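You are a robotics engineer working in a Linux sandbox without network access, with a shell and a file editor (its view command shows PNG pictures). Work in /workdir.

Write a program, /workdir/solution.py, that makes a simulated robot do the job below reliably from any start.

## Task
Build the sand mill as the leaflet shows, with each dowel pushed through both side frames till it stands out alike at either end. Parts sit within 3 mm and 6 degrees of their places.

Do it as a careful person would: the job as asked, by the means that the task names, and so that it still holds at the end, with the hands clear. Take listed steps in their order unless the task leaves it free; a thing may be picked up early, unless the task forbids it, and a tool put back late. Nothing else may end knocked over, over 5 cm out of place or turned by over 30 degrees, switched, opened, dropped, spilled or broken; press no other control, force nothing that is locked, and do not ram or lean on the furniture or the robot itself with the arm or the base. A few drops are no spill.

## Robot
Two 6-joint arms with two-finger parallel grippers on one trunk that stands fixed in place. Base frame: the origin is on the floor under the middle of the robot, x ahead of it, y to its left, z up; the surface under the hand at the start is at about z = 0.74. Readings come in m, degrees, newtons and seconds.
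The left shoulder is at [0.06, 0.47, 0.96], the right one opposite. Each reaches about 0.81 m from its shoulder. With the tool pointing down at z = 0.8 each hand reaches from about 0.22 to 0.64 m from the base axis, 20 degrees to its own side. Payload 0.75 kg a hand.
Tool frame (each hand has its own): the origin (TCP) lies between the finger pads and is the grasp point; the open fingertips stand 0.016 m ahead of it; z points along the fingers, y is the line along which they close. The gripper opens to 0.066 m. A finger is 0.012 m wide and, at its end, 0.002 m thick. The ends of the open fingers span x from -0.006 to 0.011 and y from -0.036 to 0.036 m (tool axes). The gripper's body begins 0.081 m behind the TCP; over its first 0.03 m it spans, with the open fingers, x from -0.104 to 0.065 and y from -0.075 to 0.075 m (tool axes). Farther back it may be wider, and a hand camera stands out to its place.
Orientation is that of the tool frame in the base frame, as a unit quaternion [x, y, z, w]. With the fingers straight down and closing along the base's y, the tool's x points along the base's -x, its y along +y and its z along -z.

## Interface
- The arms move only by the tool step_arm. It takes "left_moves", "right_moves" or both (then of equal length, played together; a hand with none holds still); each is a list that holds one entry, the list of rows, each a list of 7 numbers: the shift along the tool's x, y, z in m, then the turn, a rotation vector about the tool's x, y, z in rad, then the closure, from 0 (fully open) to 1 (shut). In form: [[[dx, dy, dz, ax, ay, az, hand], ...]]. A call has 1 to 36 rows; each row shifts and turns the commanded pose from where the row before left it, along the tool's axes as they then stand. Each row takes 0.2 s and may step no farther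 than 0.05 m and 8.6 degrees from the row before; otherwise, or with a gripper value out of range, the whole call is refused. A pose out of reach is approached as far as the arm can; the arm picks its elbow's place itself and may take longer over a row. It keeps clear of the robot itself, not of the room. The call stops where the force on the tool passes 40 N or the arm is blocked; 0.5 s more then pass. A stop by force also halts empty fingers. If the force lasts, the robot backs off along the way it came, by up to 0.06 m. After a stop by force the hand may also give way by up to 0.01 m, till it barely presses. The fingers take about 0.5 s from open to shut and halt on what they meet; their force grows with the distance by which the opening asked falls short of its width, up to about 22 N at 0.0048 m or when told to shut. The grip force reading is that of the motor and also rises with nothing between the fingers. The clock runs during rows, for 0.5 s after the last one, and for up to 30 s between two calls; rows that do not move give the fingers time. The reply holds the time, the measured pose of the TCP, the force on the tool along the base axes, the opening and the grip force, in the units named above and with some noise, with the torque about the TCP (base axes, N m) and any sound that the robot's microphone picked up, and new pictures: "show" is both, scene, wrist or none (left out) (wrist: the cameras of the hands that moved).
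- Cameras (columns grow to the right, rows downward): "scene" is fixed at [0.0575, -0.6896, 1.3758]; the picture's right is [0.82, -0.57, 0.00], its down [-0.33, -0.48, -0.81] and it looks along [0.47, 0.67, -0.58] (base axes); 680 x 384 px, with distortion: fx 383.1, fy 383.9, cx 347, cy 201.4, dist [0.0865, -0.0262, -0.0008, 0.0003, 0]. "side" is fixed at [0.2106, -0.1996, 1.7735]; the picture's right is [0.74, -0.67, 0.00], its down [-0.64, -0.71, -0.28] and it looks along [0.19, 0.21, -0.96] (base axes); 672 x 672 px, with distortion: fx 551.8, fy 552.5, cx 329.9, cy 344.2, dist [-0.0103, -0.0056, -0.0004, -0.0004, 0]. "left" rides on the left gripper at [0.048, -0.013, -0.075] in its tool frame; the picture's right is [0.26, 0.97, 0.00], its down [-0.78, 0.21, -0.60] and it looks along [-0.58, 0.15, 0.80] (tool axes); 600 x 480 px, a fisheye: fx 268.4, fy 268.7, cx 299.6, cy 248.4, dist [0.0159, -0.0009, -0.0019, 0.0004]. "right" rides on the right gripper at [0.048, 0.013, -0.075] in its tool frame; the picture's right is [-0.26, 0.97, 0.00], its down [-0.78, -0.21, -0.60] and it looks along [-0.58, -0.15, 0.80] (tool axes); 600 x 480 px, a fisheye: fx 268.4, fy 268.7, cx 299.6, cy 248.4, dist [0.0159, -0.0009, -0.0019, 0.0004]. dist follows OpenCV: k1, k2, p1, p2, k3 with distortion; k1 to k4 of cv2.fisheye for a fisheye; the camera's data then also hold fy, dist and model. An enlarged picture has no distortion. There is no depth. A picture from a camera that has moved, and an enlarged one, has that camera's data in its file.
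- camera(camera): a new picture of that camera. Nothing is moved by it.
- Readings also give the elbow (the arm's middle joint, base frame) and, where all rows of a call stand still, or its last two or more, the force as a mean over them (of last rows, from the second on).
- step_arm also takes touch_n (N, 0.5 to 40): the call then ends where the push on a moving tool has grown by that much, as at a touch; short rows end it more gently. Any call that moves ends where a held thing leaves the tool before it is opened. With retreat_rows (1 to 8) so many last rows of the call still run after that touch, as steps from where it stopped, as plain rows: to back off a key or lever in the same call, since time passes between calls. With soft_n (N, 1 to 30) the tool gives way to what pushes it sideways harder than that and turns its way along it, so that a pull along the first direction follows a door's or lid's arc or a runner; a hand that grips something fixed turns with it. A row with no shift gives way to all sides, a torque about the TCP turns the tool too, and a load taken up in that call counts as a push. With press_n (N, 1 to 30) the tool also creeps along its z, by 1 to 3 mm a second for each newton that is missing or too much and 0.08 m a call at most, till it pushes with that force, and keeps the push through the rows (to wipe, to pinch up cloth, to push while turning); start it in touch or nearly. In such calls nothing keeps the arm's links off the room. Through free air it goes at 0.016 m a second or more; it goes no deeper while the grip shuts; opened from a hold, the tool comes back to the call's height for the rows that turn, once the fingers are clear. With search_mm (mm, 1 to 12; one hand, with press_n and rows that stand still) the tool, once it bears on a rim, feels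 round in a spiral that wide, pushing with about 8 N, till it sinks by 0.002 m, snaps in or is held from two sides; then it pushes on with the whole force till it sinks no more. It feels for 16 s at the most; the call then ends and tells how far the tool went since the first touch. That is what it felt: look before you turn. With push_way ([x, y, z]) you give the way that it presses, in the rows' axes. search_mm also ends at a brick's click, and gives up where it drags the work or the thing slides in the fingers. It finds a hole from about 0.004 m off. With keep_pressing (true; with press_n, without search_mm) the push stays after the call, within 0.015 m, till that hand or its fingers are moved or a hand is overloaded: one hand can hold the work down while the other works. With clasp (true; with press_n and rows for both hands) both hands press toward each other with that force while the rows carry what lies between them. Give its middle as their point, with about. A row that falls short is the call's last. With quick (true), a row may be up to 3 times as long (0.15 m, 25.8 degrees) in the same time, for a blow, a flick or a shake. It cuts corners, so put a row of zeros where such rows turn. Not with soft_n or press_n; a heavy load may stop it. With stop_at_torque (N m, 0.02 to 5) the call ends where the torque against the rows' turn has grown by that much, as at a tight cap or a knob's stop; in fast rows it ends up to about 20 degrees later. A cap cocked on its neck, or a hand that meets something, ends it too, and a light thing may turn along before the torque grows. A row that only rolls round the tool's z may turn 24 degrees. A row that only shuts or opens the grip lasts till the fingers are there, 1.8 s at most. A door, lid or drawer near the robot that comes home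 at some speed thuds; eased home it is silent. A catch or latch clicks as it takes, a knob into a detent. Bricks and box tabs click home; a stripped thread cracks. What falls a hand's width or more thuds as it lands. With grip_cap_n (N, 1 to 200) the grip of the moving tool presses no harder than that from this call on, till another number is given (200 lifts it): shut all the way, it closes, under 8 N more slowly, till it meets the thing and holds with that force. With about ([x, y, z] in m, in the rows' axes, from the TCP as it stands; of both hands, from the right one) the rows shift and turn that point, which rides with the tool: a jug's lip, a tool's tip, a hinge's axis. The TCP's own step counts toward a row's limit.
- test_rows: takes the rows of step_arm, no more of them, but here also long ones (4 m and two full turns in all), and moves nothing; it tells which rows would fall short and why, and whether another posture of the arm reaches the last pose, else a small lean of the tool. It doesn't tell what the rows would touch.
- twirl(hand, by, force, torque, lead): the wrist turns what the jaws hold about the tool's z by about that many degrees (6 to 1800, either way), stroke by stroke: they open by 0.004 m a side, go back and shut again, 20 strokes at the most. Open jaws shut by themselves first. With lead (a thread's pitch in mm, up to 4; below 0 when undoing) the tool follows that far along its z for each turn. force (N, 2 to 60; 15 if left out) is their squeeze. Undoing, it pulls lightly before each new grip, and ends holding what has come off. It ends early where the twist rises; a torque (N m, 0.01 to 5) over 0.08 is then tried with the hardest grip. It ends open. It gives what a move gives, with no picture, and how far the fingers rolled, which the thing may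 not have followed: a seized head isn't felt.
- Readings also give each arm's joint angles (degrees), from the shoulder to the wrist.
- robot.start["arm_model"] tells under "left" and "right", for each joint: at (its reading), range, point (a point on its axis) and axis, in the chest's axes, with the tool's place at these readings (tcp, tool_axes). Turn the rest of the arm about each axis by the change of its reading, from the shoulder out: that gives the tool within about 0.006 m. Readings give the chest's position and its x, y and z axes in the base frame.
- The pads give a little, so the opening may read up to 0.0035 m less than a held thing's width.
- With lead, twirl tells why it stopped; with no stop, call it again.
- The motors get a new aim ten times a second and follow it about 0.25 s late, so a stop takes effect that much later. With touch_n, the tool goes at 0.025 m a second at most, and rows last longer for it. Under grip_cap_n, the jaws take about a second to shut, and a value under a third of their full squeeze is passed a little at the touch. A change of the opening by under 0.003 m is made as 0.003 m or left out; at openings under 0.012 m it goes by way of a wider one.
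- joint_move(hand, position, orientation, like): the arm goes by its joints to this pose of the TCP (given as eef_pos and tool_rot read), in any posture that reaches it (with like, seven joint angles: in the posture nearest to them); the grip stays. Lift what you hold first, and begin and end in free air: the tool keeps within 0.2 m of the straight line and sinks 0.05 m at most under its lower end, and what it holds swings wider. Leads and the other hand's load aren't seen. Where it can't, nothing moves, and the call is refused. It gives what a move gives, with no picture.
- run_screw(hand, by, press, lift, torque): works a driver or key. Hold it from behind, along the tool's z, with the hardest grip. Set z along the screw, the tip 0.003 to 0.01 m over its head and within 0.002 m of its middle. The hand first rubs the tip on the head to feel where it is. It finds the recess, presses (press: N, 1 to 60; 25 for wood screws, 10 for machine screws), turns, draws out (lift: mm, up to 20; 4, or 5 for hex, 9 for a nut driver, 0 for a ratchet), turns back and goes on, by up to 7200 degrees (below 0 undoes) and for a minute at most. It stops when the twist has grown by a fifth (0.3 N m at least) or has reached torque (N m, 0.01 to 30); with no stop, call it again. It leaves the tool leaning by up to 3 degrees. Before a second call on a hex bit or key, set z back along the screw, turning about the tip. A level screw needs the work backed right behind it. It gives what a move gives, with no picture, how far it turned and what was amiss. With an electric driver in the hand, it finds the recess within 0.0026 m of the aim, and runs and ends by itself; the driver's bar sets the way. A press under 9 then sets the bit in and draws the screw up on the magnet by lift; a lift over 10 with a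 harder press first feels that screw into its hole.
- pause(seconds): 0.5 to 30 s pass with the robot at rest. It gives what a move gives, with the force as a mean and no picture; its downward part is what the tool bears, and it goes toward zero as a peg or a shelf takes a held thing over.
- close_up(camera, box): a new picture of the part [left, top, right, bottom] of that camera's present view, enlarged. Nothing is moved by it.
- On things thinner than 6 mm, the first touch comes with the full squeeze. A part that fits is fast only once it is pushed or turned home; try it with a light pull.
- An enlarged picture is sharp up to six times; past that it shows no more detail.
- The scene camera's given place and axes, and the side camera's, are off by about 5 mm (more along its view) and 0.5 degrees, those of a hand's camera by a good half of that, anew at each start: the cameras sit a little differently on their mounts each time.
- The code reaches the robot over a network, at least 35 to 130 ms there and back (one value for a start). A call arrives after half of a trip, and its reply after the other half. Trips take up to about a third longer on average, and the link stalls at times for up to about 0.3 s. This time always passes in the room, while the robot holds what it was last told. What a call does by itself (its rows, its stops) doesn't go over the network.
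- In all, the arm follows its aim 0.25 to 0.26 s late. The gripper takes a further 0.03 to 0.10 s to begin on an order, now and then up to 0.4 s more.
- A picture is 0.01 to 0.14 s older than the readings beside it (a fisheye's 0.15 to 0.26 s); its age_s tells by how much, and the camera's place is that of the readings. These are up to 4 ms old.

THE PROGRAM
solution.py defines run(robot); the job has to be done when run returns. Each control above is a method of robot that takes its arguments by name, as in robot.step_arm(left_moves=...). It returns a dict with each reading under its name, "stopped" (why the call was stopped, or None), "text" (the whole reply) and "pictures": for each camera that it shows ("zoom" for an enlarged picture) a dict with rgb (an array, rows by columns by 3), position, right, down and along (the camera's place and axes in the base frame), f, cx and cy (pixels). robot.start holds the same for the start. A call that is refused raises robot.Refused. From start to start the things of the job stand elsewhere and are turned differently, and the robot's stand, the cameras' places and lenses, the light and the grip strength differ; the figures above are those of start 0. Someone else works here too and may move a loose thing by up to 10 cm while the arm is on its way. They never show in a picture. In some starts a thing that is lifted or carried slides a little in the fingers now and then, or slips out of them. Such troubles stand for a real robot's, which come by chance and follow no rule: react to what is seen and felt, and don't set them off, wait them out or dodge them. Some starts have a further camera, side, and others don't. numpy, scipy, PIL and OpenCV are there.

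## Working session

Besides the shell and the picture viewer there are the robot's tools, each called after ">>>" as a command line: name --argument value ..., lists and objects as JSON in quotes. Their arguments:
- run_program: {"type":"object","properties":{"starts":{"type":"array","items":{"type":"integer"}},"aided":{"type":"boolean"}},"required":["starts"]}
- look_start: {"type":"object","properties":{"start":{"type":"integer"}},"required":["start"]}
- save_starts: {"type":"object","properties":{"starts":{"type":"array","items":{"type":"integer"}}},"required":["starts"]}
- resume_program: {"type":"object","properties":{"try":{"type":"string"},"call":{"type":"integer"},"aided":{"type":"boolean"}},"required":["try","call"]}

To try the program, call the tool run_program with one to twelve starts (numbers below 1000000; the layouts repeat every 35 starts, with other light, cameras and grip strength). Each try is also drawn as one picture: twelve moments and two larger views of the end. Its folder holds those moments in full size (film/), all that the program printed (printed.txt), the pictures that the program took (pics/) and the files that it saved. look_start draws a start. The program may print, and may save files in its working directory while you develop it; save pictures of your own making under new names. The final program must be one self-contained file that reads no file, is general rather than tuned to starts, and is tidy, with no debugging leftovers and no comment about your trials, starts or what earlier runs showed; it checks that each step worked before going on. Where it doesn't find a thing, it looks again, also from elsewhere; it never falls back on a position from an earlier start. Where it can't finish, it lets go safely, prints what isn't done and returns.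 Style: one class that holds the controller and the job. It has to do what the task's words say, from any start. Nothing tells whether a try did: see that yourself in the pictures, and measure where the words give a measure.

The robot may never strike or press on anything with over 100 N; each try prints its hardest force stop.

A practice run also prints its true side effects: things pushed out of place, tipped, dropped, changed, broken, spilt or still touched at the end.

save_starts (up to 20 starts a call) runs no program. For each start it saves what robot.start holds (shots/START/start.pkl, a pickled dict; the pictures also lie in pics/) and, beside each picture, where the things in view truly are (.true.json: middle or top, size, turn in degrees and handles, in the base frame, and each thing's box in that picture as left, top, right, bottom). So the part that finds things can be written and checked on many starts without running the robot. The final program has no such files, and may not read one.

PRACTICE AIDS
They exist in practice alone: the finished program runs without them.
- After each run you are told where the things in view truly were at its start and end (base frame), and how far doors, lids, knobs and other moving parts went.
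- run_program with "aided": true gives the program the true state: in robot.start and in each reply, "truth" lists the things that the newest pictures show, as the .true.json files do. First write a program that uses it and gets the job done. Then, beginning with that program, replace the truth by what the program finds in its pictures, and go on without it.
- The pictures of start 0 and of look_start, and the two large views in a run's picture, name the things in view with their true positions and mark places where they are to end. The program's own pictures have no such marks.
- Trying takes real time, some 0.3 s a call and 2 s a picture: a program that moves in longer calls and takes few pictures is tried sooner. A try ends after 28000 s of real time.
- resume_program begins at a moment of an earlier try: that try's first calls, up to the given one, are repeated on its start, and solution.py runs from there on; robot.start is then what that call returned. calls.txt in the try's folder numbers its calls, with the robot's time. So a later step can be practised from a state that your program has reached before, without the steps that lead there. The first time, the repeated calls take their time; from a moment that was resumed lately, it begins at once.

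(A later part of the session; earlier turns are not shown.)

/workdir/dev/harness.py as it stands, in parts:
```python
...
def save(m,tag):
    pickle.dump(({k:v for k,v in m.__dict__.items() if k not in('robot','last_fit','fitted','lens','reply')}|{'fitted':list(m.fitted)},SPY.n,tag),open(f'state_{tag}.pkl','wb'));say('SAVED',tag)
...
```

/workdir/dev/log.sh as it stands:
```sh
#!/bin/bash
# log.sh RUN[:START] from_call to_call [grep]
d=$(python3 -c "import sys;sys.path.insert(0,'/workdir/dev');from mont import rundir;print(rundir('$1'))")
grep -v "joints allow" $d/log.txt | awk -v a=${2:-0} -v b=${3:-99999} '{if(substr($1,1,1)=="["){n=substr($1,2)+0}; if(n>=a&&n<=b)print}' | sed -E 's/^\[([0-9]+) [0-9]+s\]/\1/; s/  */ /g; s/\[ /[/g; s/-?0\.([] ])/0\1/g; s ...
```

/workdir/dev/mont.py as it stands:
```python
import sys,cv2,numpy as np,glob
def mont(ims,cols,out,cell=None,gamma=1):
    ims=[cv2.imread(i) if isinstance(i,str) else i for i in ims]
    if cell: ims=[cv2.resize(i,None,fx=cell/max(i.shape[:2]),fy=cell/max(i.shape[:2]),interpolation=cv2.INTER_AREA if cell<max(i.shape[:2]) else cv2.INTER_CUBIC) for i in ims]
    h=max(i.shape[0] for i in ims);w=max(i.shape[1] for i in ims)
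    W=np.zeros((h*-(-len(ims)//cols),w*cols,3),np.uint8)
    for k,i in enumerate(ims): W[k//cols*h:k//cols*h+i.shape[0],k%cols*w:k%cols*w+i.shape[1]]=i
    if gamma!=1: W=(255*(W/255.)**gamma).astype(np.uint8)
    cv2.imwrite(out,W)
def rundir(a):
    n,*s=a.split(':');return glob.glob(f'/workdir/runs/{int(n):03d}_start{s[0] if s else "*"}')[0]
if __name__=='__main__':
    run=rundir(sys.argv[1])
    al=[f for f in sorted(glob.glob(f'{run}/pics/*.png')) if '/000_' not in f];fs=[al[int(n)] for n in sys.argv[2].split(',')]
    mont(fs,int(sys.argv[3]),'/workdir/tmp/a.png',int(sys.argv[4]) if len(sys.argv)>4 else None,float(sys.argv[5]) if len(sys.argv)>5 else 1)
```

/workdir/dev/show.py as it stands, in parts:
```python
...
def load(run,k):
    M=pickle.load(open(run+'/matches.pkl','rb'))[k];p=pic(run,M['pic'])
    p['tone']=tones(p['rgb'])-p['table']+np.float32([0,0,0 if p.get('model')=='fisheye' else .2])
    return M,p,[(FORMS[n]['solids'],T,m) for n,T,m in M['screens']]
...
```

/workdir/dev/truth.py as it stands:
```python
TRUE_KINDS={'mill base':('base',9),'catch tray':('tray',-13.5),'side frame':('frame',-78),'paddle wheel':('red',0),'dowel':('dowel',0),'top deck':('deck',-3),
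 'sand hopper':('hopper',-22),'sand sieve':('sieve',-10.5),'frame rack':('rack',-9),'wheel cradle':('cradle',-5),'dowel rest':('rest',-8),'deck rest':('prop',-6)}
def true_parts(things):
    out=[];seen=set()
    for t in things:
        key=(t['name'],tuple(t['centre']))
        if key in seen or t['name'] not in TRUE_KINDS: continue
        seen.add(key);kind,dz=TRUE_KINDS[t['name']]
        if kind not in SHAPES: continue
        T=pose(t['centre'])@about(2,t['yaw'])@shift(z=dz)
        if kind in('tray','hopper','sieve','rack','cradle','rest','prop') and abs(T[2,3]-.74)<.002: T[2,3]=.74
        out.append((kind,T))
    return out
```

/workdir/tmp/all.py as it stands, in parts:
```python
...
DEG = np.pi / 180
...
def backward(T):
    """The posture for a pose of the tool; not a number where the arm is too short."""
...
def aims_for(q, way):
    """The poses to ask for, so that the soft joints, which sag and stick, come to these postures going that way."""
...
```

>>> run_program --starts '[47,48,49,50,51,52]' --aided true

```text
start 47: the program ran to its end; ended at 1660 s after 1253 calls; force stops 0; side effects: none; picture: runs/040_start47/film.png
truly, at the start (base frame, m): mill base middle [0.542, 0.176, 0.749], turned 157.0 degrees; catch tray middle [0.326, 0.255, 0.753], turned -169.0 degrees; side frame middle [0.562, 0.394, 0.836], turned -104.0 degrees; side frame middle [0.509, 0.407, 0.836], turned -104.0 degrees; paddle wheel middle [0.359, -0.305, 0.768], turned -98.0 degrees; paddle wheel middle [0.543, 0.015, 0.768], turned 161.0 degrees; dowel middle [0.28, -0.065, 0.755], turned -79.0 degrees; dowel middle [0.288, -0.109, 0.755], turned -79.0 degrees; dowel middle [0.297, -0.152, 0.755], turned -79.0 degrees; dowel middle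 [0.305, -0.195, 0.755], turned -79.0 degrees; top deck middle [0.559, -0.19, 0.755], turned -104.0 degrees; sand hopper middle [0.242, 0.038, 0.762], turned 52.0 degrees; sand sieve middle [0.36, 0.464, 0.75], turned 60.0 degrees; dowel rest middle [0.292, -0.13, 0.748], turned -79.0 degrees; wheel cradle middle [0.405, -0.17, 0.745], turned -90.0 degrees; deck rest middle [0.559, -0.19, 0.746], turned -104.0 degrees
truly, at the end (base frame, m): mill base middle [0.413, 0.148, 0.749], turned -156.0 degrees; catch tray middle [0.413, 0.147, 0.759], turned 23.0 degrees; side frame middle [0.423, 0.126, 0.836], turned -156.0 degrees; side frame middle [0.401, 0.175, 0.836], turned -156.0 degrees; paddle wheel middle [0.39, 0.14, 0.807], turned -156.0 degrees; paddle wheel middle [0.543, 0.015, 0.768], turned 161.0 degrees; dowel middle [0.405, 0.106, 0.814], turned -154.0 degrees; dowel middle [0.288, -0.109, 0.755], turned -79.0 degrees; dowel middle [0.297, -0.152, 0.755], turned -79.0 degrees; dowel middle [0.305, -0.195, 0.755], turned -79.0 degrees; top deck middle [0.559, -0.19, 0.755], turned -104.0 degrees; sand hopper middle [0.287, 0.353, 0.762], turned 122.0 degrees; sand sieve middle [0.36, 0.464, 0.75], turned 60.0 degrees
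Setback: the dowel 4 doesn't go through
Setback: the dowel 4 doesn't go through
Setback: the dowel 4 doesn't go through
Setback: the dowel 4 doesn't go through
Setback: the dowel 4 doesn't go through
Setback: the dowel 4 doesn't go through
Setback: the dowel 4 doesn't go through
Setback: the dowel 4 doesn't go through
NOT DONE ['tray', 'frame 1', 'frame 2', 'dowel 4', 'yellow'] t 1659.5 calls 1253 cpu 111.479172528

start 48: the program ran to its end; ended at 1714 s after 1264 calls; force stops 0; side effects: none; picture: runs/040_start48/film.png
truly, at the start (base frame, m): mill base middle [0.55, 0.104, 0.749], turned -64.0 degrees; catch tray middle [0.356, 0.36, 0.753], turned -54.0 degrees; side frame middle [0.541, 0.398, 0.836], turned -90.0 degrees; side frame middle [0.487, 0.398, 0.836], turned -90.0 degrees; paddle wheel middle [0.349, -0.323, 0.768], turned 47.0 degrees; paddle wheel middle [0.476, -0.215, 0.772], turned -90.0 degrees; dowel middle [0.358, -0.048, 0.755], turned -87.0 degrees; dowel middle [0.361, -0.092, 0.755], turned -87.0 degrees; dowel middle [0.364, -0.136, 0.755], turned -87.0 degrees; dowel middle [0.366, -0.18, 0.755], turned -87.0 degrees; top deck middle [0.658, -0.142, 0.755], turned -118.0 degrees; sand hopper middle [0.304, 0.482, 0.762], turned 166.0 degrees; sand sieve middle [0.66, 0.311, 0.75], turned 2.0 degrees; dowel rest middle [0.362, -0.113, 0.748], turned -87.0 degrees; wheel cradle middle [0.476, -0.167, 0.745], turned -90.0 degrees; frame rack middle [0.514, 0.398, 0.749], turned -90.0 degrees
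truly, at the end (base frame, m): mill base middle [0.461, 0.146, 0.749], turned 14.0 degrees; catch tray middle [0.461, 0.145, 0.759], turned -166.0 degrees; side frame middle [0.467, 0.125, 0.836], turned 14.0 degrees; side frame middle [0.454, 0.175, 0.836], turned 14.0 degrees; paddle wheel middle [0.484, 0.154, 0.807], turned -142.0 degrees; paddle wheel middle [0.32, 0.23, 0.769], turned 91.0 degrees; dowel middle [0.491, 0.125, 0.813], turned 17.0 degrees; dowel middle [0.361, -0.092, 0.755], turned -87.0 degrees; dowel middle [0.364, -0.136, 0.755], turned -87.0 degrees; dowel middle [0.366, -0.18, 0.755], turned -87.0 degrees; top deck middle [0.658, -0.142, 0.755], turned -118.0 degrees; sand hopper middle [0.304, 0.482, 0.762], turned 166.0 degrees; sand sieve middle [0.66, 0.311, 0.75], turned 2.0 degrees
Setback: the dowel 4 doesn't go through
Setback: the dowel 4 doesn't go through
Setback: the dowel 4 doesn't go through
Setback: the dowel 4 doesn't go through
Setback: the dowel 4 doesn't go through
Setback: the dowel 4 doesn't go through
Setback: the dowel 4 doesn't go through
Setback: the dowel 4 doesn't go through
NOT DONE ['tray', 'frame 1', 'frame 2', 'dowel 4', 'yellow'] t 1713.6 calls 1264 cpu 136.495950554

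start 49: the program ran to its end; ended at 1888 s after 1406 calls; force stops 0; side effects: none; picture: runs/040_start49/film.png
truly, at the start (base frame, m): mill base middle [0.512, 0.097, 0.749], turned -119.0 degrees; catch tray middle [0.353, 0.438, 0.753], turned 10.0 degrees; side frame middle [0.632, 0.335, 0.836], turned -104.0 degrees; side frame middle [0.579, 0.349, 0.836], turned -104.0 degrees; paddle wheel middle [0.655, 0.071, 0.768], turned 99.0 degrees; paddle wheel middle [0.439, -0.088, 0.768], turned -175.0 degrees; dowel middle [0.325, -0.165, 0.755], turned -92.0 degrees; dowel middle [0.324, -0.209, 0.755], turned -92.0 degrees; dowel middle [0.322, -0.253, 0.755], turned -92.0 degrees; dowel middle [0.321, -0.297, 0.755], turned -92.0 degrees; top deck middle [0.618, -0.237, 0.755], turned -104.0 degrees; sand hopper middle [0.324, 0.176, 0.762], turned -37.0 degrees; sand sieve middle [0.325, 0.028, 0.75], turned -58.0 degrees; dowel rest middle [0.323, -0.23, 0.748], turned -92.0 degrees; wheel cradle middle [0.455, -0.22, 0.745], turned -90.0 degrees; frame rack middle [0.606, 0.342, 0.749], turned -104.0 degrees
truly, at the end (base frame, m): mill base middle [0.467, 0.094, 0.749], turned -157.0 degrees; catch tray middle [0.467, 0.094, 0.759], turned -157.0 degrees; side frame middle [0.476, 0.073, 0.836], turned 23.0 degrees; side frame middle [0.455, 0.122, 0.836], turned 23.0 degrees; paddle wheel middle [0.489, 0.106, 0.807], turned 32.0 degrees; paddle wheel middle [0.37, -0.096, 0.769], turned -30.0 degrees; dowel middle [0.499, 0.081, 0.812], turned -153.0 degrees; dowel middle [0.324, -0.207, 0.755], turned -92.0 degrees; dowel middle [0.322, -0.251, 0.755], turned -93.0 degrees; dowel middle [0.32, -0.295, 0.755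], turned -92.0 degrees; top deck middle [0.618, -0.237, 0.755], turned -104.0 degrees; sand hopper middle [0.324, 0.176, 0.762], turned -37.0 degrees; sand sieve middle [0.419, 0.248, 0.75], turned -21.0 degrees
Setback: the sieve isn't where it was
Setback: the sieve isn't where it was
Setback: the dowel 1 doesn't go through
Setback: the dowel 1 doesn't go through
Setback: the dowel 1 doesn't go through
Setback: the dowel 1 doesn't go through
Setback: the dowel 1 doesn't go through
Setback: the dowel 1 doesn't go through
Setback: the dowel 1 doesn't go through
Setback: the dowel 1 doesn't go through
NOT DONE ['tray', 'frame 2', 'frame 1', 'dowel 1', 'yellow'] t 1888.1 calls 1406 cpu 154.198344556

start 50: the program ran to its end; ended at 1816 s after 1428 calls; force stops 0; side effects: none; picture: runs/040_start50/film.png
truly, at the start (base frame, m): mill base middle [0.307, 0.101, 0.749], turned 101.0 degrees; catch tray middle [0.266, 0.358, 0.753], turned 104.0 degrees; side frame middle [0.553, 0.335, 0.836], turned -65.0 degrees; side frame middle [0.504, 0.312, 0.836], turned -65.0 degrees; paddle wheel middle [0.316, -0.383, 0.768], turned -86.0 degrees; paddle wheel middle [0.422, -0.075, 0.768], turned -120.0 degrees; dowel middle [0.269, -0.161, 0.755], turned -88.0 degrees; dowel middle [0.271, -0.205, 0.755], turned -88.0 degrees; dowel middle [0.272, -0.249, 0.755], turned -88.0 degrees; dowel middle [0.274, -0.293, 0.755], turned -88.0 degrees; top deck middle [0.531, -0.21, 0.755], turned -87.0 degrees; sand hopper middle [0.368, 0.437, 0.762], turned 116.0 degrees; sand sieve middle [0.498, 0.031, 0.75], turned -26.0 degrees; wheel cradle middle [0.405, -0.22, 0.745], turned -90.0 degrees; dowel rest middle [0.272, -0.227, 0.748],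 turned -88.0 degrees; deck rest middle [0.531, -0.21, 0.746], turned -87.0 degrees
truly, at the end (base frame, m): mill base middle [0.307, 0.099, 0.749], turned -23.0 degrees; catch tray middle [0.307, 0.099, 0.759], turned -23.0 degrees; side frame middle [0.297, 0.076, 0.836], turned 157.0 degrees; side frame middle [0.319, 0.126, 0.836], turned 157.0 degrees; paddle wheel middle [0.288, 0.109, 0.81], turned -29.0 degrees; paddle wheel middle [0.422, -0.075, 0.768], turned -120.0 degrees; dowel middle [0.27, 0.079, 0.812], turned -27.0 degrees; dowel middle [0.271, -0.206, 0.755], turned -88.0 degrees; dowel middle [0.273, -0.25, 0.755], turned -88.0 degrees; dowel middle [0.274, -0.294, 0.755], turned -88.0 degrees; top deck middle [0.531, -0.21, 0.755], turned -87.0 degrees; sand hopper middle [0.368, 0.437, 0.762], turned 116.0 degrees; sand sieve middle [0.41, 0.25, 0.75], turned 45.0 degrees
Setback: the yellow isn't where it was
Setback: the dowel 1 doesn't go through
Setback: the dowel 1 doesn't go through
Setback: the dowel 1 doesn't go through
Setback: the dowel 1 doesn't go through
Setback: the dowel 1 doesn't go through
Setback: the dowel 1 doesn't go through
Setback: the dowel 1 doesn't go through
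Setback: the end of the dowel 1 is out of reach
NOT DONE ['tray', 'frame 1', 'frame 2', 'dowel 1', 'yellow'] t 1816.1 calls 1428 cpu 150.819840265

start 51: the program ran to its end; ended at 1376 s after 1081 calls; force stops 0; side effects: none; picture: runs/040_start51/film.png
truly, at the start (base frame, m): mill base middle [0.549, 0.029, 0.749], turned 125.0 degrees; catch tray middle [0.341, -0.094, 0.753], turned -27.0 degrees; side frame middle [0.479, 0.297, 0.836], turned -71.0 degrees; side frame middle [0.428, 0.28, 0.836], turned -71.0 degrees; paddle wheel middle [0.367, 0.078, 0.768], turned 55.0 degrees; paddle wheel middle [0.408, -0.407, 0.768], turned 122.0 degrees; dowel middle [0.267, -0.197, 0.755], turned -81.0 degrees; dowel middle [0.274, -0.24, 0.755], turned -81.0 degrees; dowel middle [0.281, -0.284, 0.755], turned -81.0 degrees; dowel middle [0.288, -0.327, 0.755], turned -81.0 degrees; top deck middle [0.515, -0.294, 0.755], turned -88.0 degrees; sand hopper middle [0.274, 0.307, 0.762], turned 104.0 degrees; sand sieve middle [0.285, 0.471, 0.75], turned -11.0 degrees; dowel rest middle [0.277, -0.261, 0.748], turned -81.0 degrees; wheel cradle middle [0.405, -0.27, 0.745], turned -90.0 degrees; frame rack middle [0.453, 0.288, 0.749], turned -71.0 degrees
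truly, at the end (base frame, m): mill base middle [0.336, -0.048, 0.749], turned 165.0 degrees; catch tray middle [0.336, -0.048, 0.759], turned 165.0 degrees; side frame middle [0.329, -0.072, 0.836], turned -16.0 degrees; side frame middle [0.342, -0.024, 0.836], turned -15.0 degrees; paddle wheel middle [0.359, -0.056, 0.811], turned 165.0 degrees; paddle wheel middle [0.311, -0.043, 0.851], turned -15.0 degrees; dowel middle [0.359, -0.055, 0.812], turned 164.0 degrees; dowel middle [0.311, -0.041, 0.852], turned -15.0 degrees; dowel middle [0.407, -0.067, 0.909], turned 164.0 degrees; dowel middle [0.265, -0.029, 0.909], turned 164.0 degrees; top deck middle [0.336, -0.048, 0.901], turned -15.0 degrees; sand hopper middle [0.323, -0.045, 0.912], turned -164.0 degrees; sand sieve middle [0.324, -0.045, 0.937], turned 23.0 degrees
DONE ['tray', 'frame 1', 'frame 2', 'dowel 4', 'yellow', 'dowel 3', 'red', 'deck', 'dowel 2', 'dowel 1', 'hopper', 'sieve'] t 1376.1 calls 1081 cpu 133.731928022

start 52: the program ran to its end; ended at 1852 s after 1324 calls; force stops 0; side effects: none; picture: runs/040_start52/film.png
truly, at the start (base frame, m): mill base middle [0.459, 0.018, 0.749], turned 84.0 degrees; catch tray middle [0.337, -0.034, 0.753], turned 89.0 degrees; side frame middle [0.626, 0.356, 0.836], turned -88.0 degrees; side frame middle [0.572, 0.354, 0.836], turned -88.0 degrees; paddle wheel middle [0.574, 0.01, 0.768], turned 107.0 degrees; paddle wheel middle [0.351, -0.375, 0.768], turned 31.0 degrees; dowel middle [0.374, -0.142, 0.755], turned -93.0 degrees; dowel middle [0.372, -0.186, 0.755], turned -93.0 degrees; dowel middle [0.369, -0.23, 0.755], turned -93.0 degrees; dowel middle [0.366, -0.274, 0.755], turned -93.0 degrees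; top deck middle [0.676, -0.16, 0.755], turned -67.0 degrees; sand hopper middle [0.718, 0.296, 0.762], turned -51.0 degrees; sand sieve middle [0.375, 0.182, 0.75], turned 122.0 degrees; dowel rest middle [0.37, -0.207, 0.748], turned -93.0 degrees; wheel cradle middle [0.505, -0.22, 0.745], turned -90.0 degrees; deck rest middle [0.676, -0.16, 0.746], turned -67.0 degrees
truly, at the end (base frame, m): mill base middle [0.448, 0.205, 0.749], turned 19.0 degrees; catch tray middle [0.448, 0.204, 0.759], turned 19.0 degrees; side frame middle [0.454, 0.184, 0.836], turned -161.0 degrees; side frame middle [0.438, 0.233, 0.836], turned -161.0 degrees; paddle wheel middle [0.424, 0.199, 0.807], turned 39.0 degrees; paddle wheel middle [0.351, -0.375, 0.768], turned 31.0 degrees; dowel middle [0.436, 0.162, 0.814], turned -160.0 degrees; dowel middle [0.334, -0.168, 0.755], turned -90.0 degrees; dowel middle [0.341, -0.218, 0.757], turned -70.0 degrees; dowel middle [0.334, -0.256, 0.755], turned -90.0 degrees; top deck middle [0.676, -0.16, 0.755], turned -67.0 degrees; sand hopper middle [0.718, 0.296, 0.762], turned -51.0 degrees; sand sieve middle [0.391, 0.323, 0.75], turned 122.0 degrees
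Setback: the tray isn't where it was
Setback: the arm stopped in row 11 (left hand): the held thing left the tool; the commanded pose is now the measured one
Setback: the dowel 4 doesn't go through
Setback: the dowel 4 doesn't go through
Setback: the dowel 4 doesn't go through
Setback: the dowel 4 doesn't go through
Setback: the dowel 4 doesn't go through
Setback: the dowel 4 doesn't go through
Setback: the dowel 4 doesn't go through
Setback: the dowel 4 doesn't go through
NOT DONE ['tray', 'frame 1', 'frame 2', 'dowel 4', 'yellow'] t 1851.7 calls 1324 cpu 132.7536074
```

```bash
cd /workdir; W=150 dev/log.sh 040:47 0 9999 "centred|ENTERED|FED|feed|regrip|braced|SETBACK|let_go|TRUTH|resume" | sed -n '7,62p'
```

```text
177 let_go left base
191 TRUTH frame [-1. 25. 78.] t0 frame [0 -26. 78.] t0
213 let_go right
290 centred 0.7 [-0.1 0.1 0 ] [-0.53 -0.43 -0.28]
321 ENTERED 0.85 71.35
328 centred 0.9 [-0.1 0 0 ] [0.46 0.05 -0.13]
331 feed r0.0 [-1.3 -69.5 -2.4 0.4 0 0.4] [-2.3, -1.6, 2.1] [2.5, -1.6, -0.5]
332 feed r0.0 [-0.9 -66.9 -1.3 0.5 -0.2 0.2] [-0.3, -0.9, 0.4] [1.2, -1.3, -1.0]
333 feed r0.0 [-1. -64.3 -2. 0.5 0.2 0.1] [-2.6, -2.3, 1.3] [1.1, -0.9, -1.0]
335 FED [-0.4 -64.1 -0.7 1.3 0.2 -0.3] [-0.4 -1.7 0.5] [(0.1), (-0.3)] base [401.3 104.2 -165.2]
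336 feed r0.0 [1.1 -60.5 1.1 1.6 -0.3 -0.1] [-2.5, -1.8, 2.2] [0.5, -1.1, -1.1]
337 feed r0.0 [-0.5 -56.7 -2.2 1.6 0.1 -0.1] [-2.4, -1.7, 1.3] [-0.6, -0.7, -0.9]
338 feed r0.0 [0.1 -53.6 -0.3 1.5 -0.2 0.2] [1.2, 0.6, 0.1] [0.5, -0.7, -0.1]
340 FED [0.1 -54. 0 0.2 -0.5 0.5] [-0.4 -1.6 0.3] [(0.1), (-0.4)] base [401.1 104.2 -165.2]
341 feed r0.0 [0.1 -50.9 0 0.4 -0.5 0.1] [1.8, -0.4, 0.3] [0.4, -1.3, 0.3]
342 feed r0.0 [-0.6 -48.7 -2.2 0.4 -0.2 0.1] [-2.8, -3.2, 1.3] [0.4, -0.4, -0.2]
343 feed r0.0 [0.3 -45.4 -0.2 0.3 -0.9 0.5] [1.3, 1.1, -0.4] [0.4, -1.0, 0.0]
345 FED [-0.2 -44.6 -0.2 1. -1.6 0.1] [-0.3 -1.3 0.4] [(0.1), (-0.0)] base [401.2 104.2 -165.2]
346 feed r0.0 [-0.6 -42.1 -1.3 0.8 -1.4 -0.4] [-1.9, -2.6, 1.3] [0.5, -0.1, -0.7]
347 feed r0.0 [-0.9 -41.6 -1.8 1. -1.2 -0.4] [-2.7, -1.8, 1.0] [-0.1, -1.0, -0.6]
349 FED [-0.3 -41.6 -0.3 1.5 -1.4 -0.8] [-0.3 -1.3 0.4] [(0.1), (0.0)] base [401.3 104.2 -165.2]
349 let_go left base 110
360 braced [-0.4 0.7 0.8 0.1 0 0 ] lean [(0.1), (0.0)]
366 feed r0.0 [-0.7 -38.1 -3.1 1.7 -1.4 -1.3] [-2.4, -2.6, 1.0] [1.0, -1.2, 0.0]
367 feed r0.0 [-0.8 -35.8 -1.7 1.8 -1.6 -1.2] [-0.2, -0.5, 0.6] [0.9, -1.3, 0.3]
368 feed r0.0 [0.1 -34.7 -3.5 1.7 -1.4 -1.2] [-4.1, -5.3, 2.7] [1.0, -0.9, -0.2]
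370 FED [0.2 -35.7 -0.8 3.6 -1.5 -1. ] None [(-0.2), (-0.2)] base [401.7 104.9 -165.1]
371 feed r0.0 [0 -35.4 -2.4 3.7 -1.6 -1. ] [0.6, 0.5, -0.2] [-0.1, 0.0, -0.4]
373 FED [0.2 -35.6 -0.6 2.9 -1.5 -0.9] None [(-0.2), (-0.2)] base [401.7 105.1 -165. ]
379 feed r0.0 [-0.4 -34.5 -0.6 3.1 -1.5 -1.5] [-1.8, -2.4, 1.5] [0.8, -0.4, 0.1]
380 feed r0.0 [-0.4 -33.7 -2.7 3. -1.3 -1.5] [-2.8, -4.8, 3.6] [0.9, 0.4, -0.6]
382 FED [0.1 -35.5 -0.6 2.7 -1.4 -0.9] None [(-0.1), (-0.1)] base [401.8 105.2 -164.9]
392 feed r1.2 [-0.7 -33.8 -1.9 2.9 -1.3 -1.3] [-1.9, -3.1, 2.7] [-0.2, -0.4, 0.3]
393 feed r1.2 [0.7 -32.9 -2.7 2.7 -1.3 -1.4] [-4.8, -4.6, 2.0] [1.0, 0.5, -0.6]
395 FED [0.3 -35.5 -0.6 2.6 -1. -0.9] None [(-0.1), (0.0)] base [402.4 105.9 -164.7]
402 feed r1.8 [-0.3 -34.8 -2.4 2.5 -0.7 -1.2] [-4.2, -4.5, 1.8] [-0.1, 0.3, 0.0]
404 FED [0.3 -35.7 -0.5 2.3 -0.6 -0.7] None [(0.0), (-0.2)] base [402.4 106.1 -164.6]
409 feed r0.0 [-0.3 -33.7 -2.5 2.5 -0.8 -0.7] [-3.5, -2.7, 2.4] [-0.4, 0.9, 0.1]
410 feed r0.0 [-0.2 -33.6 -2.3 2.5 -0.8 -0.7] [-0.1, -2.6, 0.5] [-0.7, 1.0, 0.2]
412 FED [0.1 -35.7 -0.6 2.8 -0.8 -0.6] None [(0.1), (-0.1)] base [402.4 106.3 -164.6]
421 feed r2.4 [0 -34.4 -2.3 2.7 -0.4 -0.9] [-3.5, -1.6, 1.3] [0.2, 0.1, -0.3]
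422 feed r2.4 [1.2 -34. -2.2 2.9 -0.6 -0.6] [-4.0, -4.6, 1.1] [-0.2, -0.5, -0.2]
424 FED [0.2 -35.8 -0.5 2.3 -0.6 -0.6] None [(0.2), (-0.1)] base [403.1 107. -164.3]
434 feed r1.2 [-0.2 -35.1 -2.3 3.8 -0.2 -1.6] [-3.3, -3.1, 3.0] [0.4, -0.3, -0.6]
435 feed r1.2 [-0.2 -33.5 -3.3 3.7 -0.1 -1.8] [-2.8, -4.3, 3.2] [0.5, -0.1, -0.7]
437 FED [0.2 -35.6 -0.7 3.2 0.1 -1. ] None [(0.3), (-0.0)] base [403.3 107.2 -164.2]
446 feed r1.8 [-0.6 -35.3 -2.1 2.9 0.1 -1. ] [-3.2, -3.8, 1.7] [0.2, 0.4, 0.1]
447 feed r1.8 [0.2 -33.7 -2.2 2.9 0 -1.1] [-3.0, -5.0, 1.2] [0.4, 0.9, 0.6]
449 FED [0.2 -35.8 -0.5 2.4 0.9 -0.9] None [(0.3), (-0.0)] base [403.7 107.7 -164. ]
449 SETBACK ("the dowel 4 doesn't go through",) ['assemble', 'g', 'g', 'axle', 'g', 'push_home', 'feed']
454 let_go right base 30
471 TRUTH frame [0 24. 78.] t1 frame [0 -29. 78.] t3 wheel [24. -2. 50] dowel [24. 35. 56.]
471 resume dowel 4
492 braced [-1.9 0 1.7 0.3 -0.1 0.2] lean [(-0.4), (1.5)]
498 feed r0.0 [1. -34.4 -2. -1.3 -6. 0.3] [-2.5, -4.9, 2.5] [-0.9, 1.4, -1.4]
500 FED [0.4 -35.5 -0.5 2. -9.3 -0.1] None [(-0.1), (0.5)] base [405. 109.3 -163.6]
```

```bash
cd /workdir && for s in 48 49 50 52; do echo == $s; W=110 dev/log.sh 040:$s 0 9999 "FED|regrip|SETBACK.*through|let_go.*110" | awk '/let_go/{c=0} {if(c++<6 && n++<16)print}' | sed -n '4,11p' ; done; echo == 51; W=110 dev/log.sh 040:51 0 9999 "FED|regrip|SETBACK|let_go.*110" | head -24; W=120 dev/log.sh 040:47 356 373 " m[0-9]"
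```

```text
== 48
399 FED [0.8 -50.5 0.2 -0.5 1.5 1. ] [0.5 -1. 0.5] [(-0.1), (1.1)] base [415.8 93.4 0.8]
404 FED [0.2 -41.1 -0.5 1.3 2.3 -0.4] [0.7 -0.9 0.7] [(-0.1), (1.2)] base [416. 93.2 0.8]
404 let_go left base 110
426 FED [0 -29.8 -0.6 4. 0.7 -2.2] None [(-0.2), (-0.5)] base [416.1 93.4 1. ]
435 FED [0.3 -29. -0.3 3. 2.9 -1.7] None [(-0.1), (-0.6)] base [416.4 93.9 1. ]
448 FED [0.5 -28.5 -0.4 1.1 4.5 -0.6] None [(-0.4), (-0.5)] base [417.2 94.3 1.1]
457 FED [0.3 -28.9 -0.5 2.1 1.8 -1.2] None [(-0.9), (-1.1)] base [418.8 96.2 1.2]
467 FED [0.3 -29. -0.5 1.7 -1.7 -1.2] None [(-1.6), (-1.4)] base [420.5 97.8 1.4]
== 49
434 FED [1.3 -65.8 -0.7 1.1 -0.9 1.4] [0.6 -2. 1. ] [(-0.0), (0.0)] base [446.5 75.6 14.9]
455 FED [-0.2 -58.5 -0.5 0.8 -0.9 -0.2] [0 -1.4 0.5] [(-0.1), (0.1)] base [446.2 75.8 14.7]
459 FED [-0.3 -54.1 -0.7 1.2 -0.9 0 ] [-0.1 -1.4 0.6] [(-0.0), (0.1)] base [446.4 75.7 14.7]
468 let_go left base 110
485 FED [0.2 -36.6 -0.7 2.7 0.3 0.9] None [(0.0), (0.4)] base [446.3 75.8 15. ]
490 FED [0.4 -28.7 0.2 -0.4 1. 0.3] None [(0.0), (-0.0)] base [446.5 75.7 14.9]
494 FED [0.2 -26.6 -0.1 5.3 -2.2 1.2] None [(0.0), (0.4)] base [446.5 75.8 14.9]
498 FED [0.2 -25.2 1.9 3.9 -0.6 1.3] None [(-0.3), (0.2)] base [447.3 77.2 15.2]
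== 50
428 FED [-0.2 -50.4 0.4 -0.7 0.3 -0.1] [-0.4 -1.7 -0.6] [(-0.0), (-0.4)] base [322.6 45.6 -165.4]
433 FED [-0.4 -44.5 0.1 0 0.5 -0.7] [-0.3 -1.7 -0.7] [(-0.1), (-0.6)] base [322.8 45.6 -165.4]
437 FED [-0.2 -42.6 0.3 -0.6 0.9 -0.1] [-0.4 -1.7 -0.6] [(-0.1), (-0.5)] base [322.7 45.7 -165.4]
437 let_go left base 110
453 FED [-1. -37.4 0.2 0.5 1.5 -2.7] None [(0.0), (-0.2)] base [322.9 46.2 -165.3]
456 FED [-0.7 -37.3 0.3 0 1.8 -2.1] None [(0.0), (-0.2)] base [323. 46.2 -165.3]
467 FED [-0.2 -38. 0.4 -0.5 1.1 -0.2] None [(-0.1), (1.2)] base [322.8 45.4 -165.5]
474 FED [-0.2 -37. 0.4 -1.3 1.8 0.1] None [(-0.0), (-0.3)] base [322.6 45.6 -165.5]
== 52
446 FED [0.2 -43.1 -0.8 2.2 -0.6 0.1] [0.6 -0.8 1. ] [(-0.0), (-1.2)] base [414.1 138. -179.9]
449 FED [0.3 -40.6 0.2 -0.5 -0.2 0.4] [0.5 -0.8 1. ] [(-0.0), (-1.3)] base [414.1 138. -179.9]
449 let_go left base 110
469 FED [0.4 -38.6 -1. 4. -0.6 0.1] None [(-0.3), (-0.2)] base [414.2 138. -179.9]
482 FED [0.3 -38.7 -0.9 3.6 -0.2 0 ] None [(-0.5), (-0.4)] base [414.2 137.9 -179.8]
495 FED [0.4 -38.7 -1. 4.1 -0.4 0.2] None [(-0.2), (-0.1)] base [414.9 139.2 -179.6]
508 FED [0.4 -37.8 -0.5 2.1 -0.2 -0.2] None [(0.4), (0.3)] base [416.4 141.4 -179.2]
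521 FED [0.4 -38.3 -0.8 3.2 -0.2 0.2] None [(0.7), (0.5)] base [416.9 142.5 -179. ]
== 51
367 FED [-0.7 -61.5 0.1 0.1 -0.3 -0.9] [0.3 -1.9 0.1] [(0.3), (-0.1)] base [325.5 -46.7 -15. ]
372 FED [0.1 -52.1 0 0.2 -0.6 0.2] [0.3 -1.9 0.2] [(0.5), (-0.1)] base [325.5 -46.7 -15. ]
377 FED [-0.8 -43.9 -0.1 0.7 0 -1.7] [0.4 -1.9 0.4] [(0.7), (-0.0)] base [325.6 -46.6 -15. ]
380 FED [-0.7 -41. 0.1 0.7 0.6 -1.9] [0.5 -1.9 0.5] [(0.8), (0.0)] base [325.6 -46.6 -15. ]
380 let_go right base 110
398 FED [-0.5 -33.7 0.3 -0.3 1.4 -2.6] None [(0.0), (-0.2)] base [325.6 -46.6 -14.9]
402 FED [-0.1 -30.4 0.3 0.2 0.4 -0.4] None [(0.0), (-0.1)] base [325.5 -46.7 -14.9]
405 FED [-0.1 -29. 0.3 0.1 -1.3 -3. ] None [(0.0), (-0.1)] base [325.5 -46.8 -14.9]
413 FED [0 -22.2 0.4 0.3 -1.2 -0.8] None [(-0.0), (-0.0)] base [325.7 -46.9 -14.9]
417 FED [-0.3 -18.8 0.2 -0.2 -2.8 -0.7] None [(-0.0), (-0.1)] base [325.8 -46.9 -14.9]
557 FED [0.1 -62.9 -0.2 -0.3 -0.5 0 ] [0 -1.5 -0.8] [(0.1), (-0.2)] base [326.6 -46.6 -15. ]
562 FED [0.3 -55. -0.1 -0.3 -1.1 0.5] [-0.1 -1.5 -0.7] [(-0.0), (-0.2)] base [326.6 -46.4 -15. ]
567 FED [0.2 -47.9 0 -0.4 -1. 0.3] [-0.2 -1.5 -0.8] [(-0.1), (-0.3)] base [326.6 -46.3 -15. ]
572 FED [0.2 -42.2 -0.1 -0.5 -1.5 0.6] [-0.2 -1.4 -0.7] [(-0.2), (-0.3)] base [326.7 -46.3 -15. ]
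572 let_go right base 110
590 FED [0.2 -35.4 0.3 -0.7 -2.1 1.6] None [(-0.5), (-0.3)] base [326.6 -46.6 -15.1]
593 FED [0.3 -33.9 0 -0.5 -2.1 1.6] None [(-0.5), (-0.2)] base [326.4 -46.4 -15.1]
597 FED [0.2 -33. 0 -0.5 -2. 1.1] None [(-0.4), (-0.2)] base [326.5 -46.6 -15.1]
607 FED [0.2 -30.5 0 -0.4 -2.4 1.3] None [(-0.5), (-0.1)] base [326.5 -46.5 -15.1]
612 FED [0.1 -23.7 -0.2 -0.1 -2.2 1.7] None [(-0.4), (-0.0)] base [326.4 -46.7 -15.1]
617 FED [0.3 -17.4 0 0.1 -1.8 0.6] None [(-0.5), (-0.1)] base [326.6 -46.7 -15.1]
787 FED [-0.2 -60.7 0.2 -0.1 -0.7 -0.2] None [(-0.1), (0.0)] base [326.4 -46.6 -15.2]
792 FED [-0.3 -50.4 -0.4 0.3 -0.5 -0.2] None [(-0.2), (0.0)] base [326.5 -46.6 -15.2]
797 FED [0 -39.6 0.3 -0.1 -0.5 0 ] None [(-0.2), (0.1)] base [326.5 -46.6 -15.2]
360 m359 p129 l base 0.64/0.58 n53 s0 [0 -0.1 0 0 0 0 ]
360 m360 p129 l frame 1 0.85/0.47 n156 s0 [0 0 0 0 0 -0.1]
360 m361 p129 l frame 2 0.89/0.78 n186 s1 [0.1 -0.1 0 -0.1 0 0 ]
369 m362 p130 l base 0.60/0.50 n61 s1 [-0.3 -0.5 0.1 0 0 0 ]
369 m363 p130 l frame 1 0.83/0.54 n158 s4 [0 -0.5 0.1 0.2 0 0.1]
369 m364 p130 l frame 2 0.91/0.85 n187 s1 [-0.1 -0.1 0.1 -0.1 0 0.1]
369 m365 p130 l dowel 4 0.90/0.83 n42 s0 [-0.4 -0.1 -0.5 -0.8 0 0.3]
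370 m366 p131 r base 0.83/0.75 n45 s1 [0.1 0.2 -0.2 -0.1 -0.1 0 ]
370 m367 p131 r frame 1 0.76/0.50 n78 s1 [0.1 -0.1 0.1 0.1 0 0 ]
370 m368 p131 r frame 2 0.76/0.61 n280 s1 [-0.1 -0.2 -0.1 0 -0.1 0 ]
370 m369 p131 r dowel 4 0.95/0.86 n57 s3 [0.1 0 2.1 2.9 0.1 -0.2]
372 m370 p132 l base 0.63/0.57 n53 s0 [0 -0.1 0 0 0 0 ]
372 m371 p132 l frame 1 0.74/0.49 n158 s3 [-0.1 -0.4 0.1 -0.2 0 0.1]
372 m372 p132 l frame 2 0.90/0.84 n187 s0 [0 -0.1 0.1 0 0 0 ]
372 m373 p132 l dowel 4 0.90/0.83 n44 s0 [-0.2 0 -0.3 -0.3 -0.1 0 ]
373 m374 p133 r base 0.91/0.82 n36 s0 [-0.1 0 0.1 0 0 0 ]
373 m375 p133 r frame 1 0.75/0.46 n79 s2 [0 -0.1 0.2 0.1 0.1 0 ]
373 m376 p133 r frame 2 0.80/0.69 n277 s0 [-0.1 0 0.1 0 0 0 ]
373 m377 p133 r dowel 4 0.95/0.90 n56 s0 [-0.1 0 -0.3 -0.3 0 0.1]
```

```bash
cd /workdir && grep -n "def wheel" -A22 src/b_shapes.py
```

```text
180:def wheel_shape(colour):
181-    """Eight paddles on a hub. The clear discs beside them hardly show in a picture."""
182-    rows, hub = [], turned((10, -20), (10, 20), sides=8)
183-    solids = [hub]
184-    for k in range(8):
185-        out, across = spin(2, 45 * k * DEG)[:, :2].T
186-        for s in (1, -1):
187-            flank, tip = (across * s, 15, colour), (out, 2, colour)
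188-            inner, outer = 13 * out + 1.1 * s * across, 27.7 * out + 1.1 * s * across
189-            rows.append(straight_edge(outer - 17 * Z, outer + 17 * Z, flank, tip, 4))
190-            rows += [straight_edge(inner + 17 * e * Z, outer + 17 * e * Z, flank, (e * Z, 2, colour), 4) for e in (1, -1)]
191-        solids.append(block(0, 27.7, -1.1, 1.1, -17, 17) @ spin(2, 45 * k * DEG).T)
192-    profile = [(5.5, -18), (7, -20), (10, -20), (10, 20), (7, 20), (5.5, 18)]
193-    wheel = turned_shape(profile, (1, 2, 3, 4), colour, solids, UPRIGHT, rows, [hub, turned((28, -19), (28, 19))])
194-    return dict(wheel, pane=np.array([17, 2, 28]) * MM)
195-
196-
197-def board_shape(length, width, thick, radius, height):
198-    rim = outline(-length / 2, length / 2, -width / 2, width / 2, radius)
199-    rows = cut_edges(rim, [(thick, 1), (0, -1)], thick, WOOD, BROWN, gap=6)
200-    return shape(rows, [block(1 - length / 2, length / 2 - 1, 1 - width / 2, width / 2 - 1, 0, thick)],
201-                 bulk=[block(-length / 2, length / 2, -width / 2, width / 2, 0, height)])
202-
```

```bash
cd /workdir && cat > tmp/sv.py <<'EOF'
import sys;exec(open('/workdir/dev/lib.py').read())
from mont import rundir
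np.set_printoptions(precision=2,suppress=True,linewidth=200)
S=pickle.load(open(rundir(sys.argv[1])+'/servo.pkl','rb'));a,b=map(int,sys.argv[2:4])
for s in S:
    if a<=s['n']<=b and s['by'] in('line','play'):
        cmd=s['aims'][-1];centre=backward(aims_for(s['q1'],0));fr=backward(aims_for(s['q1'],np.ones(6)))-centre
        print(s['n'],s['hand'][0],'moved',((s['q1']-s['q0'])/DEG)[:5],'cmd-centre/fric',((cmd-centre)/fr)[:5].round(1))
print('q',s['q1']/DEG,'fr',fr/DEG)
EOF
python3 tmp/sv.py 040:47 329 370
```

```text
329 r moved [ 0.02  0.02  0.52  0.52 -0.2 ] cmd-centre/fric [ 1.  -0.9  0.8 -1.  -0.8]
330 r moved [ 0.01 -0.06 -0.11 -0.47 -0.01] cmd-centre/fric [ 0.7 -1.  -0.9  0.6  0.8]
331 r moved [ 0.28  0.28 -0.2  -0.04 -0.13] cmd-centre/fric [ 1.4  0.8 -1.3  3.2 -1. ]
332 r moved [ 0.27 -0.05 -0.08  0.31 -0.28] cmd-centre/fric [ 1.2 -0.2 -1.9  1.1 -0.3]
333 r moved [ 0.27  0.3  -0.44  0.03 -0.07] cmd-centre/fric [ 1.3  0.9 -1.5  0.5  0.2]
336 r moved [ 0.29  0.02 -0.61  0.09 -0.03] cmd-centre/fric [ 1.3  0.4 -0.3  1.4 -1.7]
337 r moved [ 0.41  0.69 -0.58  0.17 -0.07] cmd-centre/fric [ 1.2  0.5  0.   0.3 -2.5]
338 r moved [ 0.37 -0.1  -0.43 -0.39 -0.24] cmd-centre/fric [ 1.4 -1.1 -0.2  1.5 -2.4]
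341 r moved [ 0.36  0.02  0.14  0.71 -0.51] cmd-centre/fric [ 1.4 -0.   0.6 -0.5 -1.3]
342 r moved [ 0.21  0.48 -0.48  0.01  0.03] cmd-centre/fric [ 2.1  0.7 -1.1 -2.6 -2.3]
343 r moved [ 0.38 -0.08 -0.52 -0.41 -0.29] cmd-centre/fric [ 1.2 -1.1 -0.5  0.6 -1.5]
346 r moved [ 0.35  0.   -0.    0.12 -0.52] cmd-centre/fric [ 1.1  0.9 -1.9  1.   0.3]
347 r moved [ 0.01  0.17 -0.1   0.19  0.14] cmd-centre/fric [ 0.5  0.9 -1.7 -1.6  1.6]
351 l moved [  0.81  -5.8  -11.9    0.2   18.01] cmd-centre/fric [ 1.  -1.3 -0.3  2.1 -0.8]
356 l moved [-0.14  1.17  3.69  0.37 -4.8 ] cmd-centre/fric [-0.7  1.   0.2  0.5  0.5]
357 l moved [ 0.    0.97  1.77 -0.06 -2.6 ] cmd-centre/fric [ 0.8  0.9  1.  -0.8 -1.6]
358 l moved [-0.28  1.05 -1.57  0.03  0.4 ] cmd-centre/fric [-0.4  0.8 -0.6 -0.3  1. ]
361 r moved [-0.01  0.   -0.39 -0.17  0.05] cmd-centre/fric [-0.7  0.1 -0.5 -1.   1.2]
362 r moved [-0.    0.02  0.51  0.66 -0.02] cmd-centre/fric [-0.5  0.  -0.  -5.   0.8]
363 r moved [-0.02 -0.01  0.01 -0.    0.02] cmd-centre/fric [-0.4 -0.2 -2.1 -6.1  0.9]
364 r moved [ 0.   -0.02 -0.04 -0.05 -0.03] cmd-centre/fric [-0.2 -0.  -2.  -5.7  0.8]
365 r moved [ 0.02 -0.01  0.02  0.14 -0.16] cmd-centre/fric [-0.4  0.2 -2.  -6.8  2. ]
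366 r moved [ 0.29  0.58 -0.7  -0.28 -0.15] cmd-centre/fric [ 1.5  0.7 -1.6 -4.8  0.8]
367 r moved [ 0.24 -0.06 -0.14  0.08 -0.1 ] cmd-centre/fric [ 1.7 -1.1 -2.3 -5.5  0.6]
368 r moved [ 0.07  0.45 -0.66 -0.26 -0.01] cmd-centre/fric [ 2.7  0.6 -1.4 -3.6 -0.3]
q [-14.42 -45.09 115.2   -0.58  75.01   0.65] fr [0.16 0.97 0.35 0.13 0.2  0.12]
```

```bash
cd /workdir && cat > tmp/sv2.py <<'EOF'
import sys;exec(open('/workdir/dev/lib.py').read())
import glob
np.set_printoptions(precision=2,suppress=True,linewidth=200)
R=[]
for d in sorted(glob.glob('runs/040_*')+glob.glob('runs/039_*')):
    S=pickle.load(open(d+'/servo.pkl','rb'))
    for s in S:
        if s['by'] in('line','trim'):
            cmd=s['aims'][-1];centre=backward(aims_for(s['q1'],0));fr=backward(aims_for(s['q1'],np.ones(6)))-centre
            R.append(np.r_[int(d[-2:]),s['hand']=='left',(s['q1']-s['q0'])/DEG,(cmd-centre)/DEG,fr/DEG,s['q1']/DEG,s['n']])
R=np.array(R);R=R[np.isfinite(R).all(1)];np.save('tmp/sv.npy',R)
mv,e,fr=R[:,2:8],R[:,8:14],R[:,14:20]
rob=lambda x:1.48*np.median(np.abs(x-np.median(x)))
for j in range(5):
    out=[]
    for lo,hi in((-99,-2),(-2,-.7),(-.7,-.3),(-.3,-.12),(.12,.3),(.3,.7),(.7,2),(2,99)):
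        k=(mv[:,j]>lo)&(mv[:,j]<hi);r=e[k,j]-np.sign(lo)*fr[k,j];out.append('%5.2f/%.2f'%(np.median(r),rob(r)))
    print('j',j,'fr %.2f'%np.median(fr[:,j]),*out)
for s in np.unique(R[:,0]):
    out=[]
    for h in(0,1):
      for j in(1,2):
        for sg in(-1,1):
            k=(R[:,0]==s)&(R[:,1]==h)&(mv[:,j]*sg>.15);out.append('%5.2f'%np.median(e[k,j]-sg*fr[k,j]))
        out.append('|')
    print(int(s),*out)
EOF
python3 tmp/sv2.py
```

```text
j 0 fr 0.16  0.02/0.09  0.01/0.11  0.01/0.10 -0.03/0.12  0.06/0.14  0.02/0.11 -0.00/0.11 -0.02/0.08
j 1 fr 0.94 -0.00/0.18  0.07/0.19  0.02/0.19 -0.05/0.13 -0.04/0.11 -0.12/0.17 -0.04/0.20  0.00/0.17
j 2 fr 0.37 -0.06/0.31  0.04/0.31 -0.01/0.23 -0.08/0.20  0.02/0.17 -0.08/0.23 -0.08/0.30 -0.01/0.31
j 3 fr 0.13 -0.07/0.32  0.10/0.36  0.11/0.25  0.04/0.26 -0.10/0.26 -0.18/0.25 -0.13/0.36 -0.00/0.39
j 4 fr 0.20  0.02/0.28  0.09/0.27  0.08/0.19 -0.00/0.18  0.02/0.20 -0.04/0.23 -0.07/0.23 -0.02/0.26
36 -0.05 -0.09 | -0.06  0.09 |  0.08  0.05 | -0.12 -0.13 |
37 -0.07 -0.06 | -0.16 -0.08 |  0.05  0.02 | -0.07 -0.09 |
39 -0.00  0.01 |  0.04 -0.06 |  0.01 -0.04 | -0.19 -0.04 |
40  0.06 -0.13 |  0.04  0.06 |  0.05 -0.03 | -0.01 -0.03 |
41  0.03 -0.03 | -0.24 -0.04 |  0.07 -0.04 |  0.12 -0.22 |
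42  0.02 -0.19 | -0.19 -0.02 |  0.13  0.04 |  0.03 -0.07 |
44  0.01 -0.07 |  0.01 -0.03 |  0.09  0.00 | -0.02 -0.11 |
45 -0.04 -0.01 | -0.10  0.05 |  0.01 -0.08 | -0.04 -0.04 |
47 -0.07 -0.15 |  0.11 -0.12 |  0.02 -0.06 |  0.13  0.03 |
48 -0.08 -0.12 |  0.01  0.00 |  0.01 -0.01 | -0.05 -0.07 |
49  0.03 -0.16 |  0.07 -0.17 |  0.07 -0.03 | -0.03 -0.14 |
50 -0.02 -0.07 | -0.07 -0.03 |  0.02  0.03 |  0.05 -0.10 |
51  0.02 -0.03 | -0.17 -0.06 | -0.01 -0.14 |  0.02 -0.01 |
52 -0.07 -0.14 |  0.03  0.10 |  0.05 -0.05 | -0.04 -0.03 |
```

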